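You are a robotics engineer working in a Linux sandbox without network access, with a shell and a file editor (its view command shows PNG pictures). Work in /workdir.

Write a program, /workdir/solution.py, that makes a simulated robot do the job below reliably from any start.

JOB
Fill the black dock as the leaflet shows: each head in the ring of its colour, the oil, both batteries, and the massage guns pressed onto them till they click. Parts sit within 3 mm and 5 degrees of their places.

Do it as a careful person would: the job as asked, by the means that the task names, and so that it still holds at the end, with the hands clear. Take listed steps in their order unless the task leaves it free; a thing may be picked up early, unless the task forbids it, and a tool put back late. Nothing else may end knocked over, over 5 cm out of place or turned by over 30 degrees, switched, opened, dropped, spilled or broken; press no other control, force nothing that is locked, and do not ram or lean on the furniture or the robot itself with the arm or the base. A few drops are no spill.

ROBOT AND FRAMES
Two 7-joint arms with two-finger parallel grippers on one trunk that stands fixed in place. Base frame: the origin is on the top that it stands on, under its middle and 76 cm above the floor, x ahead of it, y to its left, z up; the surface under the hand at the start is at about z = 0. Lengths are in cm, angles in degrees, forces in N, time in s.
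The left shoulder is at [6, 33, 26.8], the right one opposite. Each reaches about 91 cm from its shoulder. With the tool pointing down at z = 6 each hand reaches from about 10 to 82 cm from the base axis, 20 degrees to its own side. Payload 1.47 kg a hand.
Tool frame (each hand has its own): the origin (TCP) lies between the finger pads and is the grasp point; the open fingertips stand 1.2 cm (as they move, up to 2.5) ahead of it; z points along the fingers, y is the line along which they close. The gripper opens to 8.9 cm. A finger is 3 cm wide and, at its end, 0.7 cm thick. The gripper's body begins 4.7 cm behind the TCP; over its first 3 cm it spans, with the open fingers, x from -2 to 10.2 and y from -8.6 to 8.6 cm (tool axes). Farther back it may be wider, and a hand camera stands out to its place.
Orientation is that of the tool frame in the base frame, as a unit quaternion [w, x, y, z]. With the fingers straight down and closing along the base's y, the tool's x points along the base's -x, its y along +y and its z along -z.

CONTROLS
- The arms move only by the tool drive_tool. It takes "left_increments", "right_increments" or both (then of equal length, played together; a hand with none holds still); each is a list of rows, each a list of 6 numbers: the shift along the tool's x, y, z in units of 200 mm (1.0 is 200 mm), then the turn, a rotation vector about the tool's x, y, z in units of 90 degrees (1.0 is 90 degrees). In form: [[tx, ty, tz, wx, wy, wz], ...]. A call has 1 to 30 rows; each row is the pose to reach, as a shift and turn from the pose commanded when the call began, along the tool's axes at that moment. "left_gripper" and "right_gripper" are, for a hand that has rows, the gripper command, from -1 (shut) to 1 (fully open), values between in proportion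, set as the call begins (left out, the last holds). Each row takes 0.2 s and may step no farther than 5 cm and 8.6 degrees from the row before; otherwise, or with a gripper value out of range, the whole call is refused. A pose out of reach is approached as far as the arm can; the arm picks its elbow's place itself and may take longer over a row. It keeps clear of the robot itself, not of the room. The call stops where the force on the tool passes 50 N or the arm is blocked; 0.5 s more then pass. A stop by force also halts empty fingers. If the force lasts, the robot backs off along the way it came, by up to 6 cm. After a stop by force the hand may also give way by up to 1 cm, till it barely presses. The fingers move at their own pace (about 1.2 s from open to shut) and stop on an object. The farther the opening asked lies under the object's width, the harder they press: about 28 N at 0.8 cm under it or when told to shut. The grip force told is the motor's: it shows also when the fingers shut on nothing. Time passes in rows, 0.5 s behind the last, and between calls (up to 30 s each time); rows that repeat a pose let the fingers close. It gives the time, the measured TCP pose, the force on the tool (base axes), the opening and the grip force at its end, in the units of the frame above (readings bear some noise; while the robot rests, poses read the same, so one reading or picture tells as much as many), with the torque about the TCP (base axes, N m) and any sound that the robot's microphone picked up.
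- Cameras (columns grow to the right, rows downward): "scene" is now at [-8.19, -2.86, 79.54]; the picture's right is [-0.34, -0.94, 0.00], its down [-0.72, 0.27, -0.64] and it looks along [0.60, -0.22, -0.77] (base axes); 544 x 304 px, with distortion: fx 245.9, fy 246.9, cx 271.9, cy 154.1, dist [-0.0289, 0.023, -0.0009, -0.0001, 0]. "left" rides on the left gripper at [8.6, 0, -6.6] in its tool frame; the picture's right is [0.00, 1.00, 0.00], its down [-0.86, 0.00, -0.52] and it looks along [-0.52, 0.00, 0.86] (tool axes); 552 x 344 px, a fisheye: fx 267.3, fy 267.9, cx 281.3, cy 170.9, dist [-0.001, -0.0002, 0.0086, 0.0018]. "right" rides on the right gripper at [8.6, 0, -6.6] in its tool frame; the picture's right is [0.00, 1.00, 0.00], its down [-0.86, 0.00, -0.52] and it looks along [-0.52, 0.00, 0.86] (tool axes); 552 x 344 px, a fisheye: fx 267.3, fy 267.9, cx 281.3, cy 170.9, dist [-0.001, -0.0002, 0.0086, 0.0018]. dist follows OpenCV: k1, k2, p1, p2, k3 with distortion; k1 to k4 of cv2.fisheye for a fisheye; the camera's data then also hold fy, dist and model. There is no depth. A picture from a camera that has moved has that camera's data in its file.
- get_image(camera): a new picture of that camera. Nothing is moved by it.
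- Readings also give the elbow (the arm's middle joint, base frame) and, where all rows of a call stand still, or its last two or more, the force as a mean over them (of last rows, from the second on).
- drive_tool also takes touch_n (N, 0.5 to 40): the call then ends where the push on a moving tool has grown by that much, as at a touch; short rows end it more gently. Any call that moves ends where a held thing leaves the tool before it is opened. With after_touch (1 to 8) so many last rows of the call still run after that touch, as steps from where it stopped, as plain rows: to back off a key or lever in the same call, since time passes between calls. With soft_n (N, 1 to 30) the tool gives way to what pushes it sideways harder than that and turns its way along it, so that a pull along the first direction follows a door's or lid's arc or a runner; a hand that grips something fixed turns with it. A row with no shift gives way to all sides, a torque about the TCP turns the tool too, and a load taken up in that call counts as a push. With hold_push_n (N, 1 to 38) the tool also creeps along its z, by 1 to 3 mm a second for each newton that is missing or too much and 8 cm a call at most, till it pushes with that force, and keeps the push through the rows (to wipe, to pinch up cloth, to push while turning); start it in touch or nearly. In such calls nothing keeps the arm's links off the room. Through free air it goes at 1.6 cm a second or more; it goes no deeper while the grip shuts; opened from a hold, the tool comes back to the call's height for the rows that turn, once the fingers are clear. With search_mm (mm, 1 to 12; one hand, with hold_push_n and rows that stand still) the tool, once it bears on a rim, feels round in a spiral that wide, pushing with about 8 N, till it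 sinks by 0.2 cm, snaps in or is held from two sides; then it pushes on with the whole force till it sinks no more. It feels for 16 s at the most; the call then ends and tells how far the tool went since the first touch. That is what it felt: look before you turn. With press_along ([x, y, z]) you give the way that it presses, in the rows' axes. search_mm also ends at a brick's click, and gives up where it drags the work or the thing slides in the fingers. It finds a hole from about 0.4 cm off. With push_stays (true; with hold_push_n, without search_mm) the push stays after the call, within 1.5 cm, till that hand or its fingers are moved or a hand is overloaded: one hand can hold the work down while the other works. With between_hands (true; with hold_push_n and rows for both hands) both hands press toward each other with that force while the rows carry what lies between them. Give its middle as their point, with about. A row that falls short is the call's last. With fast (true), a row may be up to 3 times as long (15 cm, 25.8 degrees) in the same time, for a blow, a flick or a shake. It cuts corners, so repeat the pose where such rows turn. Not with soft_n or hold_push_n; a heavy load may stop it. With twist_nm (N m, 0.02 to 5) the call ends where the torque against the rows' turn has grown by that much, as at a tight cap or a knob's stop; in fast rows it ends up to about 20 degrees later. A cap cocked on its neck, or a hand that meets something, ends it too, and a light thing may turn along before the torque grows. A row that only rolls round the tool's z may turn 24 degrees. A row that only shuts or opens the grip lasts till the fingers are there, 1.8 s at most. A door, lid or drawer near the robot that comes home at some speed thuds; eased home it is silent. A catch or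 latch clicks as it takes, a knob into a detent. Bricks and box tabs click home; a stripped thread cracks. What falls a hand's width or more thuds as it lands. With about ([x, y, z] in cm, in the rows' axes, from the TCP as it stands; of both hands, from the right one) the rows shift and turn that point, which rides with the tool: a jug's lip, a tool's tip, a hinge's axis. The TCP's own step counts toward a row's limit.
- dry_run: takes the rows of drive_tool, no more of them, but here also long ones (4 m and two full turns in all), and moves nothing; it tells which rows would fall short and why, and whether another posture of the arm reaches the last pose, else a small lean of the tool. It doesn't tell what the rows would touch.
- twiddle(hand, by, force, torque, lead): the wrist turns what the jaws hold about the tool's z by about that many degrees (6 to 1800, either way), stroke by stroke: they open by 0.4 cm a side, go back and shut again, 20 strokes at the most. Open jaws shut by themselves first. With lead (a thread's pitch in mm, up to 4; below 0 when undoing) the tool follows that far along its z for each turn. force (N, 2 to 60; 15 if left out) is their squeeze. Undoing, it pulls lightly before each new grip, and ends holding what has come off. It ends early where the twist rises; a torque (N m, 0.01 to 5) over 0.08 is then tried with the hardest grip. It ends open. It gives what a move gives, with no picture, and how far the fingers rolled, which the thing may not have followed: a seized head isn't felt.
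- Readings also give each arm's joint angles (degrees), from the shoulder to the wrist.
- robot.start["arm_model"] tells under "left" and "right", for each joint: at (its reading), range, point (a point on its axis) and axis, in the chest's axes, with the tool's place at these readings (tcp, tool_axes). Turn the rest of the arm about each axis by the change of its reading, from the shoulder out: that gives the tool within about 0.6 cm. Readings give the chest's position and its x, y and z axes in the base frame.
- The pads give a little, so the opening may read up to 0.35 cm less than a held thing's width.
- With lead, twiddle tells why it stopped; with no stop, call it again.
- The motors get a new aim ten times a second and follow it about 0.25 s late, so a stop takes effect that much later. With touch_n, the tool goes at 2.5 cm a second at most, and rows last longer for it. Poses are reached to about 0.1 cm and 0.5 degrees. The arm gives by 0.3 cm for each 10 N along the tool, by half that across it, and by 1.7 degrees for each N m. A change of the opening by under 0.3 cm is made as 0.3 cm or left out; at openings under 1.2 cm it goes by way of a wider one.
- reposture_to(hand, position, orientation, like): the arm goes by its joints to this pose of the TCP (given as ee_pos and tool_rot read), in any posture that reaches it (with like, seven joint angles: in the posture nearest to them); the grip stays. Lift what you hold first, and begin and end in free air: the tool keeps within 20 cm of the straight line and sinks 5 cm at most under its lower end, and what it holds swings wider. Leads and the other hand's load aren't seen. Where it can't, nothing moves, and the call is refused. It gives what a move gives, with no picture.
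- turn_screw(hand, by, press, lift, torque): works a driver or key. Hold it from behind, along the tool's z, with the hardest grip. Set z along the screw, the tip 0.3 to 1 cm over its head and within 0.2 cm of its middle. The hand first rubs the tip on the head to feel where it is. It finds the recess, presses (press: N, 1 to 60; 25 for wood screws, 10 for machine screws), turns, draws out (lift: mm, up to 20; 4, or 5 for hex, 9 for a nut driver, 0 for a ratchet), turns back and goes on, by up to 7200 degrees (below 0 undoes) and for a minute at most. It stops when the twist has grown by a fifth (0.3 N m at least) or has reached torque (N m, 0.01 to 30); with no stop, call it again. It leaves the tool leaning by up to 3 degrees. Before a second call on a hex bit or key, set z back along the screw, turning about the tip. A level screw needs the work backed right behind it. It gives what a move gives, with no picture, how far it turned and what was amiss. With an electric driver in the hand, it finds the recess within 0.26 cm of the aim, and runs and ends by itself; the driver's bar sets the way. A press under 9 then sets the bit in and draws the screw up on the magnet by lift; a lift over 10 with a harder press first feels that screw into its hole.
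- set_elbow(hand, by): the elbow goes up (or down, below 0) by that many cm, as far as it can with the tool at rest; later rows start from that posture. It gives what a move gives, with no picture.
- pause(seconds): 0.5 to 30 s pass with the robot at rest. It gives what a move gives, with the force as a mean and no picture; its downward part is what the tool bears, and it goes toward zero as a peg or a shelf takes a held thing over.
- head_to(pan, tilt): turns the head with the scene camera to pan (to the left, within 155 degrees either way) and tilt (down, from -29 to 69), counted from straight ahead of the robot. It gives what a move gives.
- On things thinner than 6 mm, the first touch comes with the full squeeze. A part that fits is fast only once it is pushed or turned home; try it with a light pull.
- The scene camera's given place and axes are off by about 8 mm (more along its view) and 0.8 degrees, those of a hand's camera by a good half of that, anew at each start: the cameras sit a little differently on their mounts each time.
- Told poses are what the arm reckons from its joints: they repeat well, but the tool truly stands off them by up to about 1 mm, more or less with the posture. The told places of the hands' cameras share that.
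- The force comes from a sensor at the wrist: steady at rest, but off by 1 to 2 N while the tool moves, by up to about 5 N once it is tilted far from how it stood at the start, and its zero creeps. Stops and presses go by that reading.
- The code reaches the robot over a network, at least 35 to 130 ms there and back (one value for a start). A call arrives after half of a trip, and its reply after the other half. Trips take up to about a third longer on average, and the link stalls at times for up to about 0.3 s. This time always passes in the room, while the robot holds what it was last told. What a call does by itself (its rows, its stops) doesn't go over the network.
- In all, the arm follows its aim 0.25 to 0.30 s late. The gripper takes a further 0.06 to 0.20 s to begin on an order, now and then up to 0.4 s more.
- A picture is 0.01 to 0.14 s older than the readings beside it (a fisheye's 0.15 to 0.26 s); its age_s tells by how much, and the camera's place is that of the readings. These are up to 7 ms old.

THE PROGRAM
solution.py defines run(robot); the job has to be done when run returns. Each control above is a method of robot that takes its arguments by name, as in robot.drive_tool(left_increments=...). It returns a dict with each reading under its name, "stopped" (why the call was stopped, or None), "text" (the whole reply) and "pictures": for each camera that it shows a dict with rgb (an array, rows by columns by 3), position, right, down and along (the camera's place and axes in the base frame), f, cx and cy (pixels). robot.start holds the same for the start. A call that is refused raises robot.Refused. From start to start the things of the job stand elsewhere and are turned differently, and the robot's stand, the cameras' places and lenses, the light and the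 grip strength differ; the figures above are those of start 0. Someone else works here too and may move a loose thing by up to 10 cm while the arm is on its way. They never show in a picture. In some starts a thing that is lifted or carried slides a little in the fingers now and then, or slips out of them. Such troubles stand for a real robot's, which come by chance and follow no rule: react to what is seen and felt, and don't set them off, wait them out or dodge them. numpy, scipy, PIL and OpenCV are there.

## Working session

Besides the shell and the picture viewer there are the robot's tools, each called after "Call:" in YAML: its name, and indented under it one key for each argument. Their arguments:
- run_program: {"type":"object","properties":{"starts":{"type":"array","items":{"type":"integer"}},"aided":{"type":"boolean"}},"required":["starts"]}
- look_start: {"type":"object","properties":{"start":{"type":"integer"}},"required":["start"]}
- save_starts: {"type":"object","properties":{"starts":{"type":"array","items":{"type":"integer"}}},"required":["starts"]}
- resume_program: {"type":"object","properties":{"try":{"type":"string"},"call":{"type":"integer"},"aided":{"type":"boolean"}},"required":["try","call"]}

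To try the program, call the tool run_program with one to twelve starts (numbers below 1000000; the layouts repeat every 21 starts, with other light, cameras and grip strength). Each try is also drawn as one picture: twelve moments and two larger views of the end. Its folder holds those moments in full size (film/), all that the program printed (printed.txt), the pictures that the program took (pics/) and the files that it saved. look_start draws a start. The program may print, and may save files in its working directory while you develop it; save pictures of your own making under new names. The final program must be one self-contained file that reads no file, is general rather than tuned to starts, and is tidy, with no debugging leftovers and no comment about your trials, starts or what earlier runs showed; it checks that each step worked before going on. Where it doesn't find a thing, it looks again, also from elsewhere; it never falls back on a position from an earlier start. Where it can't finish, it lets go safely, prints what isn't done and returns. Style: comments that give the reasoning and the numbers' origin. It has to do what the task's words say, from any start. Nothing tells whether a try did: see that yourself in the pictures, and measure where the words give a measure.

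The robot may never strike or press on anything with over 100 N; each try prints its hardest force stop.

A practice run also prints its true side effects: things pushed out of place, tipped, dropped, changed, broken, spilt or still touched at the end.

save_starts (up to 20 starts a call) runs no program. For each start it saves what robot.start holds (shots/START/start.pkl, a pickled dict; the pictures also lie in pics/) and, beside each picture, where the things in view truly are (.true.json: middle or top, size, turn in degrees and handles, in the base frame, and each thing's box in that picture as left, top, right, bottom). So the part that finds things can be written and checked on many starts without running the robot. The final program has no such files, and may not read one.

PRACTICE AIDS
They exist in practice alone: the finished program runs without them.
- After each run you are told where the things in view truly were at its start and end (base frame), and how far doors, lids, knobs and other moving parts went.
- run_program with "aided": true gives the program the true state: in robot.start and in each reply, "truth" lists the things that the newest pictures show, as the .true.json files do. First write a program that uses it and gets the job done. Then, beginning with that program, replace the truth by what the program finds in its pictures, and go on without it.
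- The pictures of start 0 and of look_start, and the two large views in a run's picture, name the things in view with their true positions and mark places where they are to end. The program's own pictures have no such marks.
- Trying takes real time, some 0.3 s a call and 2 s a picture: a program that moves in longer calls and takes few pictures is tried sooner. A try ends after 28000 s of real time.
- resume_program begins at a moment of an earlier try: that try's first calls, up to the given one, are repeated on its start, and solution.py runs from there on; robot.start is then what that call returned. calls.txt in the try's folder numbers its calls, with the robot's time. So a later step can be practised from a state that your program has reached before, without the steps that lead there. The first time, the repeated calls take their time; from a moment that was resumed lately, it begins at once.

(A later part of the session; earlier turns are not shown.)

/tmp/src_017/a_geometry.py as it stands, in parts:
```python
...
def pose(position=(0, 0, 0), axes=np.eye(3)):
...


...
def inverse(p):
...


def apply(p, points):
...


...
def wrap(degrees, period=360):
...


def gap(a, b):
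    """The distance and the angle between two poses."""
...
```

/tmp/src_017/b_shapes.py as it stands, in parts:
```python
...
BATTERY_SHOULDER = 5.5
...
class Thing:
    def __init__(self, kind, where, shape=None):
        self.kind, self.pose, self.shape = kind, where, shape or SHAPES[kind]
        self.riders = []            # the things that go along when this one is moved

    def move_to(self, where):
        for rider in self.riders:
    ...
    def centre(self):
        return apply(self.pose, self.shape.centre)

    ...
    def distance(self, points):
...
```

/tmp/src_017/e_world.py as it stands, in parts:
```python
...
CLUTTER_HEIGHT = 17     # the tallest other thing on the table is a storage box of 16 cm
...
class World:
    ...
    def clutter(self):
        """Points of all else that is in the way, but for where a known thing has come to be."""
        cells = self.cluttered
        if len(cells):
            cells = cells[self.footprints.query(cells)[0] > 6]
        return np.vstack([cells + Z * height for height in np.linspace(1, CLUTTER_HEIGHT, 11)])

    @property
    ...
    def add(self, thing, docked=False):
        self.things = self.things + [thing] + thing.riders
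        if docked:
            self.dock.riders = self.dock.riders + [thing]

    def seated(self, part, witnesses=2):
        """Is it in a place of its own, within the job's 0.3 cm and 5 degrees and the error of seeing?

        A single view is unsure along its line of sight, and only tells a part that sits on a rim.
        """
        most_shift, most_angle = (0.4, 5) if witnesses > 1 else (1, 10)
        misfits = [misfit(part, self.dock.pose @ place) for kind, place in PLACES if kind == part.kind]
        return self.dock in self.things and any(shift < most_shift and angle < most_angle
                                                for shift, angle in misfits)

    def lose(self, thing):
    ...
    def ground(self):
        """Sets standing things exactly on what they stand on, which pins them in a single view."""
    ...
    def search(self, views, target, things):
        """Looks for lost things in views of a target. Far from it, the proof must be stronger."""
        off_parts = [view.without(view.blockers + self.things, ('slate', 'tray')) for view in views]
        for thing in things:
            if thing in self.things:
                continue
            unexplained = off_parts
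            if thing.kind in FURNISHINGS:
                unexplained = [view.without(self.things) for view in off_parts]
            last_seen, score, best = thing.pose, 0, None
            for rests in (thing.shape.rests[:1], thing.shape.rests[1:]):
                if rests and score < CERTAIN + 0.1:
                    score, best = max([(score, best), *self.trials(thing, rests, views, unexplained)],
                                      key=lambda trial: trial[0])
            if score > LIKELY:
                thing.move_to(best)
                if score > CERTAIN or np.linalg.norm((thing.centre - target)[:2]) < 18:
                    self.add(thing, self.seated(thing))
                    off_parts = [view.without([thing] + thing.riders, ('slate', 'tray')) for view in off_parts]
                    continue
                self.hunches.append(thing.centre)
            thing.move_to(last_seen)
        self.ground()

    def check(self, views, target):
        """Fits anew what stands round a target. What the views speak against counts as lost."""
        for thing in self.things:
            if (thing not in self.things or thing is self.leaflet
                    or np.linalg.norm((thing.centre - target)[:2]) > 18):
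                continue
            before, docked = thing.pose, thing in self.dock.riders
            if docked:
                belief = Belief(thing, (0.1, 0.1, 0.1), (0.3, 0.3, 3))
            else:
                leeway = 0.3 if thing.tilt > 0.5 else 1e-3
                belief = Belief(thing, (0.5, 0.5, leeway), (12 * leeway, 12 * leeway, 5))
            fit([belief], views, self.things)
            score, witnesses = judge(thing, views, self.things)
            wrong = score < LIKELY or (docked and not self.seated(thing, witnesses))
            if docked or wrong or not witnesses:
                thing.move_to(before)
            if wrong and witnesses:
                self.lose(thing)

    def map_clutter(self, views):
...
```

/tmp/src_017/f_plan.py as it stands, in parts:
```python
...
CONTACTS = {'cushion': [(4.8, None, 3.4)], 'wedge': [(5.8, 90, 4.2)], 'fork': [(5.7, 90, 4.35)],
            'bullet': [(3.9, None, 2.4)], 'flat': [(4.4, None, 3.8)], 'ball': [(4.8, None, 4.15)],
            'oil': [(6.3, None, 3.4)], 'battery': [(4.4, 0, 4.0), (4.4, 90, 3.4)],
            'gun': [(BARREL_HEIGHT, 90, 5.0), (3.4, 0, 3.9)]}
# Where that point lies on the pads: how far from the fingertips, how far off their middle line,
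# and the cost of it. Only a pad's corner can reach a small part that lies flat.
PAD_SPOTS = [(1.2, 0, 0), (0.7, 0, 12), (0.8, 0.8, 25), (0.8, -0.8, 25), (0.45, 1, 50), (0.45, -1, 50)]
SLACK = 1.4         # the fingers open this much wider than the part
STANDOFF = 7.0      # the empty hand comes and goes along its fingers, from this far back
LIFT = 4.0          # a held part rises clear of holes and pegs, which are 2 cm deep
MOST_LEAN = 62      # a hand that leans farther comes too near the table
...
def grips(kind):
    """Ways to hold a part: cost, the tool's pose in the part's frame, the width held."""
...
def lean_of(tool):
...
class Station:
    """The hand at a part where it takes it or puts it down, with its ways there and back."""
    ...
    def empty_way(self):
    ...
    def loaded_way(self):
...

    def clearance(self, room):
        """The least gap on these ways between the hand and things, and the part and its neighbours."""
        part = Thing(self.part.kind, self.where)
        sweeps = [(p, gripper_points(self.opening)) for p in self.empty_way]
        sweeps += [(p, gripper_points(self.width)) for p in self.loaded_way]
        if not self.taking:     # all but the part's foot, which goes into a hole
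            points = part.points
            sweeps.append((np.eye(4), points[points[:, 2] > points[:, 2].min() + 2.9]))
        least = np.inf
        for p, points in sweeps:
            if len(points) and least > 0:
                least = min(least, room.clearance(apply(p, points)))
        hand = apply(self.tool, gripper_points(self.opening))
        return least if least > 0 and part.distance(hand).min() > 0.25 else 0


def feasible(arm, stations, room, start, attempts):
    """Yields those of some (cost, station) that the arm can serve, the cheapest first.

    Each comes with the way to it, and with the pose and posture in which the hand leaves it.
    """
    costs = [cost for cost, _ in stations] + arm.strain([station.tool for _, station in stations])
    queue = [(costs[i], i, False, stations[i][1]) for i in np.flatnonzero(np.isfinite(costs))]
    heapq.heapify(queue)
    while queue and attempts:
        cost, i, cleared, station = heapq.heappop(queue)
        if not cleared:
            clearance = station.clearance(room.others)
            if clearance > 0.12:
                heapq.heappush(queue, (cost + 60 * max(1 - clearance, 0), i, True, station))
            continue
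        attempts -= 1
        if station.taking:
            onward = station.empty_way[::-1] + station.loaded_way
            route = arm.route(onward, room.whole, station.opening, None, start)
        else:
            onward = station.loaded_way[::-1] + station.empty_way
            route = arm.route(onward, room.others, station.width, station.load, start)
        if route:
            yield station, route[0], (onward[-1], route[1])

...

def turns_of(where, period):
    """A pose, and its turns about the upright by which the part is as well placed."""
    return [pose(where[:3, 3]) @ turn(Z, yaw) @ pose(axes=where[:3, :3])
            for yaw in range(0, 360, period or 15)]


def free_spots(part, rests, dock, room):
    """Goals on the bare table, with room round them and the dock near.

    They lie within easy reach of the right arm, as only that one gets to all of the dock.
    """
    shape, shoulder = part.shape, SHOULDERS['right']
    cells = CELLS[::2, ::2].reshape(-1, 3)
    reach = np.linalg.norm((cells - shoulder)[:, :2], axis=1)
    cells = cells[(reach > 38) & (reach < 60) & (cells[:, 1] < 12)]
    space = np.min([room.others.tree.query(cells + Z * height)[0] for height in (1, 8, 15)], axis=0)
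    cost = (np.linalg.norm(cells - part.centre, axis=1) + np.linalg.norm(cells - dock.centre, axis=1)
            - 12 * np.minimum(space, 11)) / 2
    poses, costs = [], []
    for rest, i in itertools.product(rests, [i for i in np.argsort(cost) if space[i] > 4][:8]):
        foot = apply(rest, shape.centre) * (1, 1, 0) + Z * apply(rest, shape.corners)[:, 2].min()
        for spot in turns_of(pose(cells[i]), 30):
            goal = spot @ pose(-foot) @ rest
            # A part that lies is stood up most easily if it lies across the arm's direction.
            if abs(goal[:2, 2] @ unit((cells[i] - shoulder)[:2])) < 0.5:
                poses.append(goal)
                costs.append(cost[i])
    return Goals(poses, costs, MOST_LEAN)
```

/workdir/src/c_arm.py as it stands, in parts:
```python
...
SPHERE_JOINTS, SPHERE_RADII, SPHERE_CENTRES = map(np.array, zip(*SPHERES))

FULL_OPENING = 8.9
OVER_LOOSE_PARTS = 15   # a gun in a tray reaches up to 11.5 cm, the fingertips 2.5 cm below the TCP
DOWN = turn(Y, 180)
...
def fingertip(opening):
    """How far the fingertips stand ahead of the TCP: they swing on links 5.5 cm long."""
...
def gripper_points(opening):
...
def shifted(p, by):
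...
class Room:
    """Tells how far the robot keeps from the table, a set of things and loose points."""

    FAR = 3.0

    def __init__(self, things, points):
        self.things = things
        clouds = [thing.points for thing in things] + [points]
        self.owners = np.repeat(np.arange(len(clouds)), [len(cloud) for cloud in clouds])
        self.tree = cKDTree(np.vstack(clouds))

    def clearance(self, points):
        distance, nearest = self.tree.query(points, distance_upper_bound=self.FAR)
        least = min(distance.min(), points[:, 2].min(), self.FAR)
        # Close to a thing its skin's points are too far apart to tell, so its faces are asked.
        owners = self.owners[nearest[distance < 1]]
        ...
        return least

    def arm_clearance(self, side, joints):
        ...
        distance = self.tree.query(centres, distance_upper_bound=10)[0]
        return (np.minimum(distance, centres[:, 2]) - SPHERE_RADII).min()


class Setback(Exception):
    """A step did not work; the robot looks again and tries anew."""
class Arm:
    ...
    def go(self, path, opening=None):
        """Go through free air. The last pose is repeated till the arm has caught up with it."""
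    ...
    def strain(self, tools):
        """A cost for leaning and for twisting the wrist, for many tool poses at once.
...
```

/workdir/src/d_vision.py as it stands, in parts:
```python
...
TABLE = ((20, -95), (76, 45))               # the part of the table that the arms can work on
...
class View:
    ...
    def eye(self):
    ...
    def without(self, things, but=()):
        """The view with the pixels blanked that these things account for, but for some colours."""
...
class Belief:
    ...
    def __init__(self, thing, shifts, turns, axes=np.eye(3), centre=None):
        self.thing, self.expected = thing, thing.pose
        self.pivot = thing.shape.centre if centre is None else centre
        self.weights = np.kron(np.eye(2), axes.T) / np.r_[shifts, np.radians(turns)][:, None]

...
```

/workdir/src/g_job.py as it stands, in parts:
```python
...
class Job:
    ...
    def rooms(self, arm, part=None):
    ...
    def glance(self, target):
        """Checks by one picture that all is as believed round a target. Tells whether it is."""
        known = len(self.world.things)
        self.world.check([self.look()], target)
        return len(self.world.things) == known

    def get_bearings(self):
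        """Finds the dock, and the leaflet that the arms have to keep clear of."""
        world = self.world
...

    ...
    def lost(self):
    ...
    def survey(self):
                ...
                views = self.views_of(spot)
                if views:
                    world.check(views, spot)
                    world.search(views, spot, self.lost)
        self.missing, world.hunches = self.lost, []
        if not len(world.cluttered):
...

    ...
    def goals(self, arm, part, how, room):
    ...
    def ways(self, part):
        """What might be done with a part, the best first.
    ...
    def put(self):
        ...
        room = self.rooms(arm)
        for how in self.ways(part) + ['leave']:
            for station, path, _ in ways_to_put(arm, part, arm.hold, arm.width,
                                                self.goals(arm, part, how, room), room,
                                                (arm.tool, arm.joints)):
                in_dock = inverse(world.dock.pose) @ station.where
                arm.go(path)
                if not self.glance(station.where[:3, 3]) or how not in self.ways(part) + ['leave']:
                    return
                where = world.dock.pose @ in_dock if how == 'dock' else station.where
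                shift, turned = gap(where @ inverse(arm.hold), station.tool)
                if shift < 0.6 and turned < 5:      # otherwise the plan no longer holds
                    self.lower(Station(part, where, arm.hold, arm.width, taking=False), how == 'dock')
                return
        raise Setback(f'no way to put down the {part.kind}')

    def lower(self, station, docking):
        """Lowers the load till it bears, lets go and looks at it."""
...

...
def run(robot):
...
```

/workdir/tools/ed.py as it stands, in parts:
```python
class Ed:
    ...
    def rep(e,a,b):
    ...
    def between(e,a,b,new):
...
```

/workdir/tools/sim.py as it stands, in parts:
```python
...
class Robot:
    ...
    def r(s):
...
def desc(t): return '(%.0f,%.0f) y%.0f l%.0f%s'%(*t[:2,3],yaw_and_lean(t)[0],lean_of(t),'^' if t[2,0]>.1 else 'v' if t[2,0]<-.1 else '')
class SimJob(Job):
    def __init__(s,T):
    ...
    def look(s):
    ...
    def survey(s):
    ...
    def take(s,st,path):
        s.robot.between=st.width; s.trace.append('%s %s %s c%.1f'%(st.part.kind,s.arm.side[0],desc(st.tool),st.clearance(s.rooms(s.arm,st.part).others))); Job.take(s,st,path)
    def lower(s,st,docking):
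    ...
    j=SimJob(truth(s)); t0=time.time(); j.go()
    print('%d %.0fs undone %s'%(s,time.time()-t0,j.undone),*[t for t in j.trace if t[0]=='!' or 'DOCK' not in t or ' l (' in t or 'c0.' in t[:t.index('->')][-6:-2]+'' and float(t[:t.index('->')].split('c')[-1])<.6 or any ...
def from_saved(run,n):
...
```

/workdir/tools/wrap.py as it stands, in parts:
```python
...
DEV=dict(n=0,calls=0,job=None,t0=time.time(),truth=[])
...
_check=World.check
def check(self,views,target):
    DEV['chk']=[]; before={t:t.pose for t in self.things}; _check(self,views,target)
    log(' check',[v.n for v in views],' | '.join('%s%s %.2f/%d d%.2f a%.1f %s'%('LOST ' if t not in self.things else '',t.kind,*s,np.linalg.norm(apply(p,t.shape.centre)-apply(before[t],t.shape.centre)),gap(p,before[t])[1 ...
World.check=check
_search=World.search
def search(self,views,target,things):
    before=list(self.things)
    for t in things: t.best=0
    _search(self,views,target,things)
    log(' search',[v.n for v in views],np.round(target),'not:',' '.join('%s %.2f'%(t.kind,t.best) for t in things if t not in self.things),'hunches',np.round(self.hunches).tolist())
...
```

```bash
cd /workdir; export OMP_NUM_THREADS=1; cat > /tmp/e.py <<'EOF'
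exec(open('/workdir/tools/ed.py').read())
e=Ed('c_arm.py')
e.rep('''        return (np.minimum(distance, centres[:, 2]) - SPHERE_RADII).min()
''','''        return (np.min([distance, centres[:, 2], centres[:, 0] - BACK], axis=0) - SPHERE_RADII).min()
''').rep('''FULL_OPENING = 8.9
''','''BACK = -13              # no camera sees behind the robot, so the elbows keep ahead of this x
FULL_OPENING = 8.9
''')
e=Ed('f_plan.py')
e.between('# Where that point lies on the pads','SLACK =','''# Where that point lies on the pads: how far from the fingertips, how far off their middle line,
# and the cost of it. A deep grip leaves a part room to slide; only a pad's corner can reach a
# small part that lies flat.
PAD_SPOTS = [(2.6, 0, 0), (1.9, 0, 10), (1.2, 0, 30), (0.7, 0, 50),
             (0.8, 0.8, 60), (0.8, -0.8, 60), (0.45, 1, 85), (0.45, -1, 85)]
''')
e.between('''    def clearance(self, room):''','def turns_of','''    def clearance(self, room):
        """The least gap on these ways between things and the hand, or the part that is put down."""
        part = Thing(self.part.kind, self.where)
        sweeps = [(p, gripper_points(self.opening)) for p in self.empty_way]
        sweeps += [(p, gripper_points(self.width)) for p in self.loaded_way]
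        if not self.taking:     # all but the part's foot, which goes into a hole
            points = part.points
            sweeps.append((np.eye(4), points[points[:, 2] > points[:, 2].min() + 2.9]))
        least = np.inf
        for p, points in sweeps:
            if len(points) and least > 0:
                least = min(least, room.clearance(apply(p, points)))
        hand = apply(self.tool, gripper_points(self.opening))
        return least if least > 0 and part.distance(hand).min() > 0.25 else 0

    def crowding(self, room):
        """A cost for narrow gaps. It is endless for one within the error of seeing."""
        clearance = self.clearance(room.others)
        return 60 * max(1 - clearance, 0) if clearance > 0.12 else np.inf

    def route(self, arm, room, start=None):
        """The way here, and the pose and posture in which the hand leaves; or None."""
        if self.taking:
            onward = self.empty_way[::-1] + self.loaded_way
            route = arm.route(onward, room.whole, self.opening, None, start)
        else:
            onward = self.loaded_way[::-1] + self.empty_way
            route = arm.route(onward, room.others, self.width, self.load, start)
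        return route and (route[0], (onward[-1], route[1]))


Rooms = collections.namedtuple('Rooms', 'whole others')     # with and without the part at hand
# Poses for a part, each with a cost, and how far the hand may lean there.
Goals = collections.namedtuple('Goals', 'poses costs most_lean')


def cheapest(bounds, work_out):
    """Yields (cost, station) by rising cost, given a lower bound for each cost.

    work_out gives the true pair for an index. That takes time, so it is put off till it matters.
    """
    queue = [(bounds[i], i, None) for i in np.flatnonzero(np.isfinite(bounds))]
    heapq.heapify(queue)
    while queue:
        cost, i, station = heapq.heappop(queue)
        if station:
            yield cost, station
        else:
            cost, station = work_out(i)
            if np.isfinite(cost):
                heapq.heappush(queue, (cost, i, station))


def goal_costs(arm, hold, goals):
    tools = np.reshape(goals.poses, (-1, 4, 4)) @ inverse(hold)
    return np.where(-tools[:, 2, 2] > np.cos(np.radians(goals.most_lean)),
                    goals.costs + arm.strain(tools), np.inf)


def put_stations(arm, part, hold, width, goals, room):
    costs = goal_costs(arm, hold, goals)

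    def work_out(i):
        station = Station(part, goals.poses[i], hold, width, taking=False)
        return costs[i] + station.crowding(room), station

    return cheapest(costs, work_out)


def way_to_put(arm, part, hold, width, goals, room, start=None):
    """The station at which to put a held part at one of the goals, and the way there."""
    for _, station in itertools.islice(put_stations(arm, part, hold, width, goals, room), 12):
        route = station.route(arm, room, start)
        if route:
            return station, route[0]
    return None


def way_to_take(arm, part, goals, room, failed):
    """The station at which to take a part so that it can be put at one of the goals, and the way.

    failed: tool poses at which taking has gone wrong.
    """
    options = []
    for cost, grip, width in grips(part.kind):
        tool = part.pose @ grip
        if (lean_of(tool) < MOST_LEAN and abs(tool[2, 1]) < 0.45
                and not any(np.less(gap(tool, bad), (0.5, 10)).all() for bad in failed)):
            options.append((cost + arm.strain(tool)[0], inverse(grip), width))

    def work_out(i):
        cost, hold, width = options[i]
        station = Station(part, part.pose, hold, width, taking=True)
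        cost += station.crowding(room)
        if np.isfinite(cost):
            cost += next(put_stations(arm, part, hold, width, goals, room), [np.inf])[0]
        return cost, station

    bounds = [cost + goal_costs(arm, hold, goals).min(initial=np.inf) for cost, hold, _ in options]
    for _, station in itertools.islice(cheapest(bounds, work_out), 60):
        route = station.route(arm, room)
        if route and way_to_put(arm, part, station.hold, station.width, goals, room, route[1]):
            return station, route[0]
    return None


''')
e.rep('''    cost = (np.linalg.norm(cells - part.centre, axis=1) + np.linalg.norm(cells - dock.centre, axis=1)
            - 12 * np.minimum(space, 11)) / 2
''','''    # Best is a hand's width from where the part is now: that spot has been found wanting.
    cost = (2 * abs(np.linalg.norm(cells - part.centre, axis=1) - 10)
            + np.linalg.norm(cells - dock.centre, axis=1) - 12 * np.minimum(space, 11)) / 2
''')
e=Ed('g_job.py')
e.between('''        for how in self.ways(part) + ['leave']:''','    def lower','''        for how in self.ways(part) + ['leave']:
            plan = way_to_put(arm, part, arm.hold, arm.width, self.goals(arm, part, how, room), room)
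            if plan:
                break
        else:
            raise Setback(f'no way to put down the {part.kind}')
        station, path = plan
        in_dock = inverse(world.dock.pose) @ station.where
        arm.go(path)
        if self.glance(station.where[:3, 3]) and how in self.ways(part) + ['leave']:
            where = world.dock.pose @ in_dock if how == 'dock' else station.where
            shift, turned = gap(where @ inverse(arm.hold), station.tool)
            if shift < 0.6 and turned < 5:      # otherwise the plan no longer holds
                self.lower(Station(part, where, arm.hold, arm.width, taking=False), how == 'dock')

''')
e.rep('''                    world.search(views, spot, self.lost)
''','''                    world.search(views, spot, self.lost + [world.leaflet])
''')
Ed('b_shapes.py').rep('''when this one is moved
''','''when this one is moved
        self.false_alarms = 0       # how often it was thought gone and then found where it had been
''')
e=Ed('e_world.py')
e.rep('''        return np.vstack([cells + Z * height for height in np.linspace(1, CLUTTER_HEIGHT, 11)])
''','''        # A leaflet that has not been made out may be any of them.
        heights = np.where((cells[:, :1] > TABLE[0][0]) & (self.leaflet in self.lost),
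                           self.leaflet.shape.height, CLUTTER_HEIGHT)
        return np.vstack([cells + Z * heights * share for share in np.linspace(0.05, 1, 11)])
''')
e.rep('''            self.dock.riders = self.dock.riders + [thing]

''','''            self.dock.riders = self.dock.riders + [thing]
            # A gun hides its battery, but could not sit at that height without it.
            for battery in self.lost:
                if battery.kind == 'battery' and thing.kind == 'gun' and not self.battery_under(thing):
                    battery.pose = shifted(thing.pose, -Z * BATTERY_SHOULDER)
                    self.add(battery, docked)

    def battery_under(self, gun):
        return next((part for part in self.dock.riders if part.kind == 'battery'
                     and gap(part.pose, gun.pose)[0] < BATTERY_SHOULDER + 1), None)

''')
e.rep('''        off_parts = [view.without(view.blockers + self.things, ('slate', 'tray')) for view in views]
''','''        off_parts = [view.without(view.blockers + self.things, ('slate', 'tray')) for view in views]
        known = len(self.things)
''')
e.rep('''                    self.add(thing, self.seated(thing))
''','''                    thing.false_alarms += np.linalg.norm(thing.centre - apply(last_seen, shape.centre)) < 0.5
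                    self.add(thing, self.seated(thing))
'''.replace('shape.centre','thing.shape.centre'))
e.rep('''            thing.move_to(last_seen)
        self.ground()
''','''            thing.move_to(last_seen)
        self.ground()
        if len(self.things) > known:        # what was found may have hidden others
            self.search(views, target, [thing for thing in things if thing.false_alarms or thing.pose[2, 3]])
''')
e.rep('''        for thing in self.things:
            if (thing not in self.things or thing is self.leaflet
                    or np.linalg.norm((thing.centre - target)[:2]) > 18):
                continue
''','''        hidden = [self.battery_under(part) for part in self.dock.riders if part.kind == 'gun']
        for thing in self.things:
            if (thing not in self.things or thing in hidden + [self.leaflet]
                    or np.linalg.norm((thing.centre - target)[:2]) > 18):
                continue
''').rep('''            if wrong and witnesses:
                self.lose(thing)
''','''            # One view no longer counts against a thing that has been doubted twice for nothing.
            if wrong and witnesses > (thing.false_alarms > 1):
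                self.lose(thing)
''')
EOF
python /tmp/e.py; grep -n "false_alarms or" src/e_world.py
```

```text
156:            self.search(views, target, [thing for thing in things if thing.false_alarms or thing.pose[2, 3]])
```

```bash
cd /workdir; export OMP_NUM_THREADS=1; cat > /tmp/e.py <<'EOF'
exec(open('/workdir/tools/ed.py').read())
e=Ed('e_world.py')
e.between('''        if len(self.things) > known: ''','''
    def check''','').rep('''        known = len(self.things)
''','')
e.rep('''"""Fits anew what stands round a target. What the views speak against counts as lost."""
''','''"""Fits anew what stands round a target, and tells whether all of it is still there."""
        known = len(self.things)
''').rep('''                self.lose(thing)

    def map_clutter''','''                self.lose(thing)
        return len(self.things) == known

    def map_clutter''')
e=Ed('g_job.py')
e.between('''        known = len(self.world.things)
''','''
    def get_bearings''','''        return self.world.check([self.look()], target)
''')
e.between('''                if views:
                    world.check''','''        self.missing, world.hunches''','''                # The search comes first, as a thing that is not known may hide one that is.
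                if views:
                    world.search(views, spot, self.lost + [world.leaflet])
                    if not world.check(views, spot):
                        world.search(views, spot, self.lost)
''')
s=open('/workdir/tools/wrap.py').read()
s=s.replace("; _check(self,views,target)","; ok=_check(self,views,target)").replace("for t,s,p in DEV['chk'] if s[1]))\n","for t,s,p in DEV['chk'] if s[1])); return ok\n")
s=s.replace("for t in things: t.best=0\n","things=[t for t in things if t not in self.things]\n    for t in things: t.best=0\n")
open('/workdir/tools/wrap.py','w').write(s)
s=open('/workdir/tools/sim.py').read()
s=s.replace("s.trace.append('%s %s %s c%.1f'%(st.part.kind,s.arm.side[0],desc(st.tool),","s.trace.append('%s d%.1f %s %s c%.1f'%(st.part.kind,depth(st),s.arm.side[0],desc(st.tool),")
s=s.replace("class SimJob","def depth(st): return fingertip(st.width)-apply(st.hold,Z*[h for h,_,w in CONTACTS[st.part.kind] if w==st.width][0])[2]\nclass SimJob")
s=s.replace("j.undone),*[","j.undone),' '.join(t[:3]+t.split()[1][1:] for t in j.trace if t[0]!='!'),*[")
open('/workdir/tools/sim.py','w').write(s)
EOF
python /tmp/e.py; sh tools/build.sh; (python tools/sim.py 0 1 2 3 4 5 6 7 8 9 10 > /tmp/h1.txt 2>&1) & (python tools/sim.py 11 12 13 14 15 16 17 18 19 20 > /tmp/h2.txt 2>&1); wait; cat /tmp/h1.txt /tmp/h2.txt | cut -c1-130
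```

```text
1954 solution.py
Still running in the background as job /tmp/bash_jobs.1000/ac7e86bbd60e (pid 5238).
```

```bash
cat /tmp/h1.txt /tmp/h2.txt | cut -c1-130
```

```text
0 72s undone []
    cus1.9 wed2.6 gun1.9 for1.9 bul1.2 fla1.2 bal1.9 oil2.6 bat1.2 bat1.2 gun2.6 gun2.6
    gun d1.9 r (53,3) y-86 l0 c1.0 -> stand(42,0) y-150 l0 c2.9 q[17. -5. 49.]
1 80s undone []
    cus0.7 wed2.6 for1.9 bul1.2 fla0.5 bal1.9 oil2.6 bat1.2 bat1.2 gun2.6 gun2.6
    cushion d0.7 r (66,-53) y152 l15^ c0.2 -> DOCK(56,-14) y-159 l15^ c0.9 q[20. -9. 26.]
2 52s undone []
    cus1.9 wed2.6 for1.9 bul1.2 fla0.8 bal1.9 oil2.6 bat1.2 bat1.2 gun0.7 gun0.8 gun2.6
    ball d1.9 r (65,0) y-178 l0 c0.4 -> DOCK(66,-28) y-169 l0 c0.9 q[10. -6. 54.]
    gun d0.7 r (55,2) y-175 l2 c0.6 -> lay(44,1) y150 l0 c1.7 q[-4.  2. 42.]
    gun d0.8 r (44,0) y-30 l45^ c1.4 -> DOCK(54,-11) y-94 l45v c0.6 q[ -5. -29.  94.]
3 67s undone []
    cus1.2 wed2.6 gun2.6 for2.6 for1.9 bul1.2 fla0.8 bal1.9 oil2.6 bat1.2 bat0.7 gun2.6 gun2.6
    gun d2.6 r (57,7) y-88 l0 c1.1 -> stand(46,-16) y-150 l0 c2.9 q[-2.  0. 45.]
    fork d2.6 l (64,5) y118 l15^ c1.3 -> stand(46,-28) y120 l15^ c2.2 q[ 13. -12.  46.]
4 67s undone []
    cus0.8 wed2.6 for0.8 bul1.2 fla0.4 bal1.9 oil2.6 bat1.2 bat0.8 gun2.6 gun2.6
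    fork d0.8 r (64,10) y-158 l15^ c0.2 -> DOCK(48,-19) y-91 l15^ c0.9 q[29. 21. 41.]
    flat d0.4 r (67,16) y180 l30^ c0.3 -> DOCK(55,-25) y149 l30^ c0.9 q[-10. -53.  24.]
5 62s undone []
    cus1.2 wed2.6 for0.8 bul1.2 fla0.7 bal1.9 oil2.6 bat1.2 bat1.2 gun2.6 gun2.6
    fork d0.8 r (66,2) y170 l15^ c0.3 -> DOCK(60,-34) y175 l15^ c0.9 q[-0. -2. 27.]
6 82s undone []
    cus1.2 wed2.6 for1.9 bul1.2 fla0.5 bal1.9 oil2.6 bat1.2 bat1.2 gun0.8 gun2.6
    gun d0.8 r (54,5) y-30 l32^ c0.1 -> DOCK(50,-11) y-90 l60v c0.6 q[-21. -28.  97.]
7 71s undone []
    cus1.2 wed2.6 for0.7 for1.9 bul1.2 fla0.4 bal1.9 oil2.6 bat1.2 bat0.8 gun2.6 gun2.6
    fork d0.7 r (67,9) y-81 l45^ c0.4 -> stand(49,-1) y-120 l45^ c2.9 q[ 17. 108.  14.]
    flat d0.4 r (67,16) y180 l30^ c0.3 -> DOCK(63,-19) y-135 l30^ c0.9 q[29. 27. 16.]
11 93s undone []
    cus1.2 wed2.6 for1.9 bul1.2 fla0.8 bal1.9 oil2.6 bat1.2 bat0.8 gun2.6 gun2.6
    cushion d1.2 r (66,-49) y-152 l15^ c0.5 -> DOCK(49,-18) y-167 l15^ c0.9 q[17. -5. 21.]
12 64s undone []
    cus0.8 wed2.6 for1.9 bul1.2 fla1.2 bal1.9 oil2.6 bat1.2 bat0.8 gun2.6 gun2.6
13 54s undone []
    cus1.9 wed2.6 for1.9 bul1.2 fla1.2 bal1.9 oil2.6 bat1.2 bat1.2 gun0.8 gun2.6
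    gun d0.8 r (51,-1) y-26 l47^ c0.2 -> DOCK(51,-16) y-94 l45v c0.6 q[-19. -25.  84.]
14 54s undone []
    cus1.9 wed2.6 for1.9 bul1.2 fla1.2 bal1.9 oil2.6 bat1.2 bat1.2 gun0.5 gun0.7 gun2.6
    gun d0.5 r (59,4) y-119 l12^ c0.1 -> lay(40,10) y-60 l15^ c1.9 q[37. -4. 39.]
    gun d0.7 r (41,9) y-60 l30^ c1.1 -> DOCK(52,-12) y-94 l60v c0.7 q[ -8. -34. 105.]
15 68s undone []
    cus1.9 wed2.6 gun1.9 for1.9 bul1.2 fla1.2 bal1.9 oil2.6 bat1.2 bat0.8 gun2.6 gun2.6
    gun d1.9 r (57,10) y-94 l0 c1.1 -> stand(46,8) y-120 l0 c2.9 q[ 22. -12.  56.]
    flat d1.2 r (66,16) y-154 l30^ c1.2 -> DOCK(61,-20) y153 l30^ c0.6 q[-24. -37.  21.]
16 50s undone []
    cus1.9 wed2.6 for1.9 bul1.2 fla1.2 bal1.9 oil2.6 bat1.2 bat0.8 gun0.7 gun0.7 gun2.6
    flat d1.2 r (66,17) y-149 l30^ c1.2 -> DOCK(69,-19) y155 l30^ c0.6 q[-21. -25.  23.]
    gun d0.7 r (55,7) y160 l2 c0.5 -> lay(44,-3) y150 l0 c1.6 q[-1.  0. 41.]
    gun d0.7 r (45,-4) y-30 l30^ c1.1 -> DOCK(55,-12) y-85 l60v c0.7 q[ -8. -40.  99.]
17 61s undone []
    cus1.2 wed2.6 for1.9 bul1.2 fla1.2 bal1.9 oil2.6 bat1.2 bat0.8 gun2.6 gun2.6
18 44s undone []
    cus1.9 wed2.6 for1.9 bul1.2 fla0.5 bal1.9 oil2.6 bat1.2 bat0.8 gun2.6 gun2.6
19 70s undone []
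    cus1.2 wed2.6 for0.5 bul1.2 fla1.2 bal1.9 oil2.6 bat1.2 bat0.8 gun2.6 gun2.6
    fork d0.5 r (65,-1) y-76 l15^ c0.1 -> DOCK(58,-33) y179 l15^ c0.9 q[-16.   5.  26.]
```

```bash
cd /workdir; export OMP_NUM_THREADS=1; cat > /tmp/t.py <<'EOF'
__name__='x'
exec(open('/workdir/tools/sim.py').read())
j=from_saved('017_start6',43); a=j.arm; part=[t for t in j.world.loose_parts if t.kind=='battery'][0]; room=j.rooms(a,part); g=j.goals(a,part,'dock',room)
_c=cheapest
def cheapest(b,w):
    top=len(b)>30
    for k,(c,st) in enumerate(_c(b,w)):
        if top: r=st.route(a,room); print(k,'%.0f'%c,'d%.1f'%depth(st),desc(st.tool),'c%.2f'%st.clearance(room.others),bool(r), r and bool(way_to_put(a,part,st.hold,st.width,g,room,r[1])))
        yield c,st
import cProfile,pstats
cProfile.run('way_to_take(a,part,g,room,[])','/tmp/prof'); pstats.Stats('/tmp/prof').sort_stats('cumtime').print_stats(12)
EOF
python /tmp/t.py | cut -c1-150 | grep -v '^$'
```

```text
0 82 d1.2 (55,18) y-82 l15^ c2.40 True True
Mon Dec 28 05:32:09 2026    /tmp/prof
         209858 function calls (209694 primitive calls) in 2.144 seconds
   Ordered by: cumulative time
   List reduced from 220 to 12 due to restriction <12>
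   ncalls  tottime  percall  cumtime  percall filename:lineno(function)
        1    0.000    0.000    2.144    2.144 {built-in method builtins.exec}
        1    0.000    0.000    2.144    2.144 <string>:1(<module>)
        1    0.006    0.006    2.144    2.144 /workdir/src/f_plan.py:139(way_to_take)
     26/4    0.000    0.000    1.708    0.427 /tmp/t.py:5(cheapest)
      546    1.539    0.003    1.603    0.003 /workdir/src/c_arm.py:150(clearance)
       48    0.003    0.000    1.508    0.031 /workdir/src/f_plan.py:61(clearance)
     26/6    0.001    0.000    1.462    0.244 /workdir/src/f_plan.py:97(cheapest)
       47    0.001    0.000    1.457    0.031 /workdir/src/f_plan.py:76(crowding)
       15    0.000    0.000    1.284    0.086 /workdir/src/f_plan.py:151(work_out)
       32    0.000    0.000    0.701    0.022 /workdir/src/f_plan.py:123(work_out)
        2    0.000    0.000    0.554    0.277 /workdir/src/f_plan.py:130(way_to_put)
        4    0.000    0.000    0.530    0.133 /workdir/src/f_plan.py:81(route)
```

```bash
cd /workdir; export OMP_NUM_THREADS=1; cat /tmp/h1.txt | tail -9 | cut -c1-130; tail -4 /tmp/h2.txt | cut -c1-130; cat > /tmp/e.py <<'EOF'
exec(open('/workdir/tools/ed.py').read())
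Ed('f_plan.py').rep('''(0.7, 0, 50),
             (0.8, 0.8, 60), (0.8, -0.8, 60), (0.45, 1, 85), (0.45, -1, 85)]''','''(0.7, 0, 80),
             (0.8, 0.8, 120), (0.8, -0.8, 120), (0.45, 1, 170), (0.45, -1, 170)]''')
Ed('c_arm.py').rep("    FAR = 3.0\n","    FAR = 1.6       # no wider gap is ever asked for\n")
EOF
python /tmp/e.py; sh tools/build.sh; (python tools/sim.py 1 3 4 5 7 > /tmp/h1.txt 2>&1) & (python tools/sim.py 14 18 19 20 6 > /tmp/h2.txt 2>&1); wait; cat /tmp/h1.txt /tmp/h2.txt | cut -c1-130
```

```text
    cus1.2 wed2.6 for0.8 bul1.2 fla0.7 bal1.9 oil2.6 bat1.2 bat1.2 gun2.6 gun2.6
    fork d0.8 r (66,2) y170 l15^ c0.3 -> DOCK(60,-34) y175 l15^ c0.9 q[-0. -2. 27.]
6 82s undone []
    cus1.2 wed2.6 for1.9 bul1.2 fla0.5 bal1.9 oil2.6 bat1.2 bat1.2 gun0.8 gun2.6
    gun d0.8 r (54,5) y-30 l32^ c0.1 -> DOCK(50,-11) y-90 l60v c0.6 q[-21. -28.  97.]
7 71s undone []
    cus1.2 wed2.6 for0.7 for1.9 bul1.2 fla0.4 bal1.9 oil2.6 bat1.2 bat0.8 gun2.6 gun2.6
    fork d0.7 r (67,9) y-81 l45^ c0.4 -> stand(49,-1) y-120 l45^ c2.9 q[ 17. 108.  14.]
    flat d0.4 r (67,16) y180 l30^ c0.3 -> DOCK(63,-19) y-135 l30^ c0.9 q[29. 27. 16.]
    cus1.9 wed2.6 for1.9 bul1.2 fla0.5 bal1.9 oil2.6 bat1.2 bat0.8 gun2.6 gun2.6
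19 70s undone []
    cus1.2 wed2.6 for0.5 bul1.2 fla1.2 bal1.9 oil2.6 bat1.2 bat0.8 gun2.6 gun2.6
    fork d0.5 r (65,-1) y-76 l15^ c0.1 -> DOCK(58,-33) y179 l15^ c0.9 q[-16.   5.  26.]
1954 solution.py
1 62s undone []
    cus0.7 wed2.6 for1.9 bul1.2 fla1.2 bal1.9 oil2.6 bat1.2 bat1.2 gun2.6 gun2.6
    cushion d0.7 r (66,-53) y152 l15^ c0.2 -> DOCK(56,-14) y-159 l15^ c0.9 q[20. -9. 26.]
    flat d1.2 r (63,18) y-145 l30^ c1.2 -> DOCK(60,-22) y156 l30^ c0.6 q[-15. -47.  19.]
3 55s undone []
    cus1.2 wed2.6 gun2.6 for2.6 for1.9 bul1.2 fla1.2 bal1.9 oil2.6 bat1.2 bat0.7 gun2.6 gun2.6
    gun d2.6 r (57,7) y-88 l0 c1.1 -> stand(46,-16) y-150 l0 c1.6 q[-2.  0. 45.]
    fork d2.6 l (64,5) y118 l15^ c1.3 -> stand(46,-28) y120 l15^ c1.6 q[ 13. -12.  46.]
    flat d1.2 r (65,14) y-148 l30^ c1.1 -> DOCK(69,-22) y166 l30^ c0.6 q[ -6. -35.  16.]
4 58s undone []
    cus0.8 wed2.6 for0.8 bul1.2 fla0.4 bal1.9 oil2.6 bat1.2 bat1.2 gun2.6 gun2.6
    fork d0.8 r (64,10) y-158 l15^ c0.2 -> DOCK(48,-19) y-91 l15^ c0.9 q[29. 21. 41.]
    flat d0.4 r (67,16) y180 l30^ c0.3 -> DOCK(55,-25) y149 l30^ c0.9 q[-10. -53.  24.]
    battery d1.2 r (58,18) y-90 l15^ c0.3 -> DOCK(48,-12) y179 l15^ c0.9 q[ -9. -16.  24.]
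5 51s undone []
    cus1.2 wed2.6 for0.8 bul1.2 fla0.7 bal1.9 oil2.6 bat1.2 bat1.2 gun2.6 gun2.6
    fork d0.8 r (66,2) y170 l15^ c0.3 -> DOCK(60,-34) y175 l15^ c0.9 q[-0. -2. 27.]
7 46s undone []
    cus1.2 wed2.6 for0.7 for1.9 bul1.2 fla0.4 bal1.9 oil2.6 bat1.2 bat1.2 gun2.6 gun2.6
    fork d0.7 r (67,9) y-81 l45^ c0.4 -> stand(49,-1) y-120 l45^ c1.6 q[ 17. 108.  14.]
    flat d0.4 r (67,16) y180 l30^ c0.3 -> DOCK(63,-19) y-135 l30^ c0.9 q[29. 27. 16.]
    battery d1.2 r (58,18) y-90 l15^ c0.3 -> DOCK(50,-27) y-90 l15^ c0.9 q[14. 20. 42.]

    cus1.2 wed2.6 for1.9 bul1.2 fla0.5 bal2.6 oil2.6 bat1.2 bat0.8 gun2.6 gun2.6
9 166s undone [2]
    cus1.2 wed2.6 gun2.6 bal1.9 gun2.6 gun2.6 gun2.6 gun2.6 gun2.6 gun2.6 gun2.6 gun2.6 gun2.6 gun2.6 gun2.6 gun2.6 gun2.6 bul1.2 
    gun d2.6 r (58,8) y-90 l0 c1.0 -> stand(54,0) y-150 l0 c2.9 q[13. -8. 56.]
    ball d1.9 r (67,-0) y180 l15^ c1.3 -> stand(46,-40) y150 l15^ c2.6 q[-17. -20.  19.]
    gun d2.6 r (54,0) y-150 l0 c3.0 -> stand(54,0) y-150 l0 c2.9 q[ 4. -2. 55.]
    gun d2.6 r (54,0) y-150 l0 c3.0 -> stand(54,0) y-150 l0 c2.9 q[ 4. -2. 55.]
    gun d2.6 r (54,0) y-150 l0 c3.0 -> stand(54,0) y-150 l0 c2.9 q[ 4. -2. 55.]
    gun d2.6 r (54,0) y-150 l0 c3.0 -> stand(54,0) y-150 l0 c2.9 q[ 4. -2. 55.]
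    gun d2.6 r (54,0) y-150 l0 c3.0 -> stand(54,0) y-150 l0 c2.9 q[ 4. -2. 55.]
    gun d2.6 r (54,0) y-150 l0 c3.0 -> stand(54,0) y-150 l0 c2.9 q[ 4. -2. 55.]
    gun d2.6 r (54,0) y-150 l0 c3.0 -> stand(54,0) y-150 l0 c2.9 q[ 4. -2. 55.]
    gun d2.6 r (54,0) y-150 l0 c3.0 -> stand(54,0) y-150 l0 c2.9 q[ 4. -2. 55.]
    gun d2.6 r (54,0) y-150 l0 c3.0 -> stand(54,0) y-150 l0 c2.9 q[ 4. -2. 55.]
    gun d2.6 r (54,0) y-150 l0 c3.0 -> stand(54,0) y-150 l0 c2.9 q[ 4. -2. 55.]
    gun d2.6 r (54,0) y-150 l0 c3.0 -> stand(54,0) y-150 l0 c2.9 q[ 4. -2. 55.]
    gun d2.6 r (54,0) y-150 l0 c3.0 -> stand(54,0) y-150 l0 c2.9 q[ 4. -2. 55.]
    gun d2.6 r (54,0) y-150 l0 c3.0 -> stand(54,0) y-150 l0 c2.9 q[ 4. -2. 55.]
    flat d1.2 r (66,15) y-150 l30^ c1.2 -> DOCK(59,-27) y-125 l30^ c0.6 q[40. 32. 24.]
14 48s undone []
    cus1.9 wed2.6 for1.9 bul1.2 fla1.2 bal1.9 oil2.6 bat1.2 bat1.2 gun0.5 gun1.2 gun2.6
    gun d0.5 r (59,4) y-119 l12^ c0.1 -> lay(40,10) y-60 l15^ c1.6 q[37. -4. 39.]
    gun d1.2 r (41,9) y-60 l30^ c0.7 -> DOCK(52,-12) y-94 l60v c0.6 q[ -9. -33. 103.]
18 36s undone []
    cus1.9 wed2.6 for1.9 bul1.2 fla0.5 bal1.9 oil2.6 bat1.2 bat1.2 gun2.6 gun2.6
    battery d1.2 r (57,17) y-88 l15^ c0.3 -> DOCK(51,-14) y175 l15^ c0.9 q[-12. -14.  25.]
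19 60s undone []
    cus1.2 wed2.6 for0.5 bul1.2 fla1.2 bal1.9 oil2.6 bat1.2 bat1.2 gun2.6 gun2.6
    fork d0.5 r (65,-1) y-76 l15^ c0.1 -> DOCK(58,-33) y179 l15^ c0.9 q[-16.   5.  26.]
    battery d1.2 r (58,12) y-92 l15^ c0.3 -> DOCK(52,-33) y-91 l15^ c0.9 q[17. 17. 45.]
20 62s undone []
    cus1.2 wed2.6 for1.9 bul1.2 fla0.4 bal1.9 oil2.6 bat1.2 bat0.4 bat1.2 gun2.6 gun2.6
    flat d0.4 r (67,17) y-105 l30^ c0.2 -> DOCK(53,-22) y159 l30^ c0.9 q[-28. -55.  19.]
    battery d0.4 r (56,19) y-0 l45v c0.3 -> stand(46,-2) y-90 l45v c1.6 q[ 14. -34.  96.]
6 59s undone []
    cus1.2 wed2.6 for1.9 bul1.2 fla1.2 bal1.9 oil2.6 bat1.2 bat1.2 gun0.8 gun2.6
    flat d1.2 r (63,17) y-142 l30^ c1.2 -> DOCK(63,-20) y150 l30^ c0.6 q[-19. -38.  24.]
    gun d0.8 r (54,5) y-30 l32^ c0.1 -> DOCK(50,-11) y-90 l60v c0.6 q[ -8. -35. 100.]

    cus1.2 wed2.6 for1.9 bul1.2 fla0.4 bal1.9 oil2.6 bat1.2 bat0.4 bat1.2 gun2.6 gun2.6
    flat d0.4 r (67,17) y-105 l30^ c0.2 -> DOCK(53,-22) y159 l30^ c0.9 q[-28. -55.  19.]
    battery d0.4 r (56,19) y-0 l45v c0.3 -> stand(46,-2) y-90 l45v c1.6 q[ 14. -34.  96.]
```

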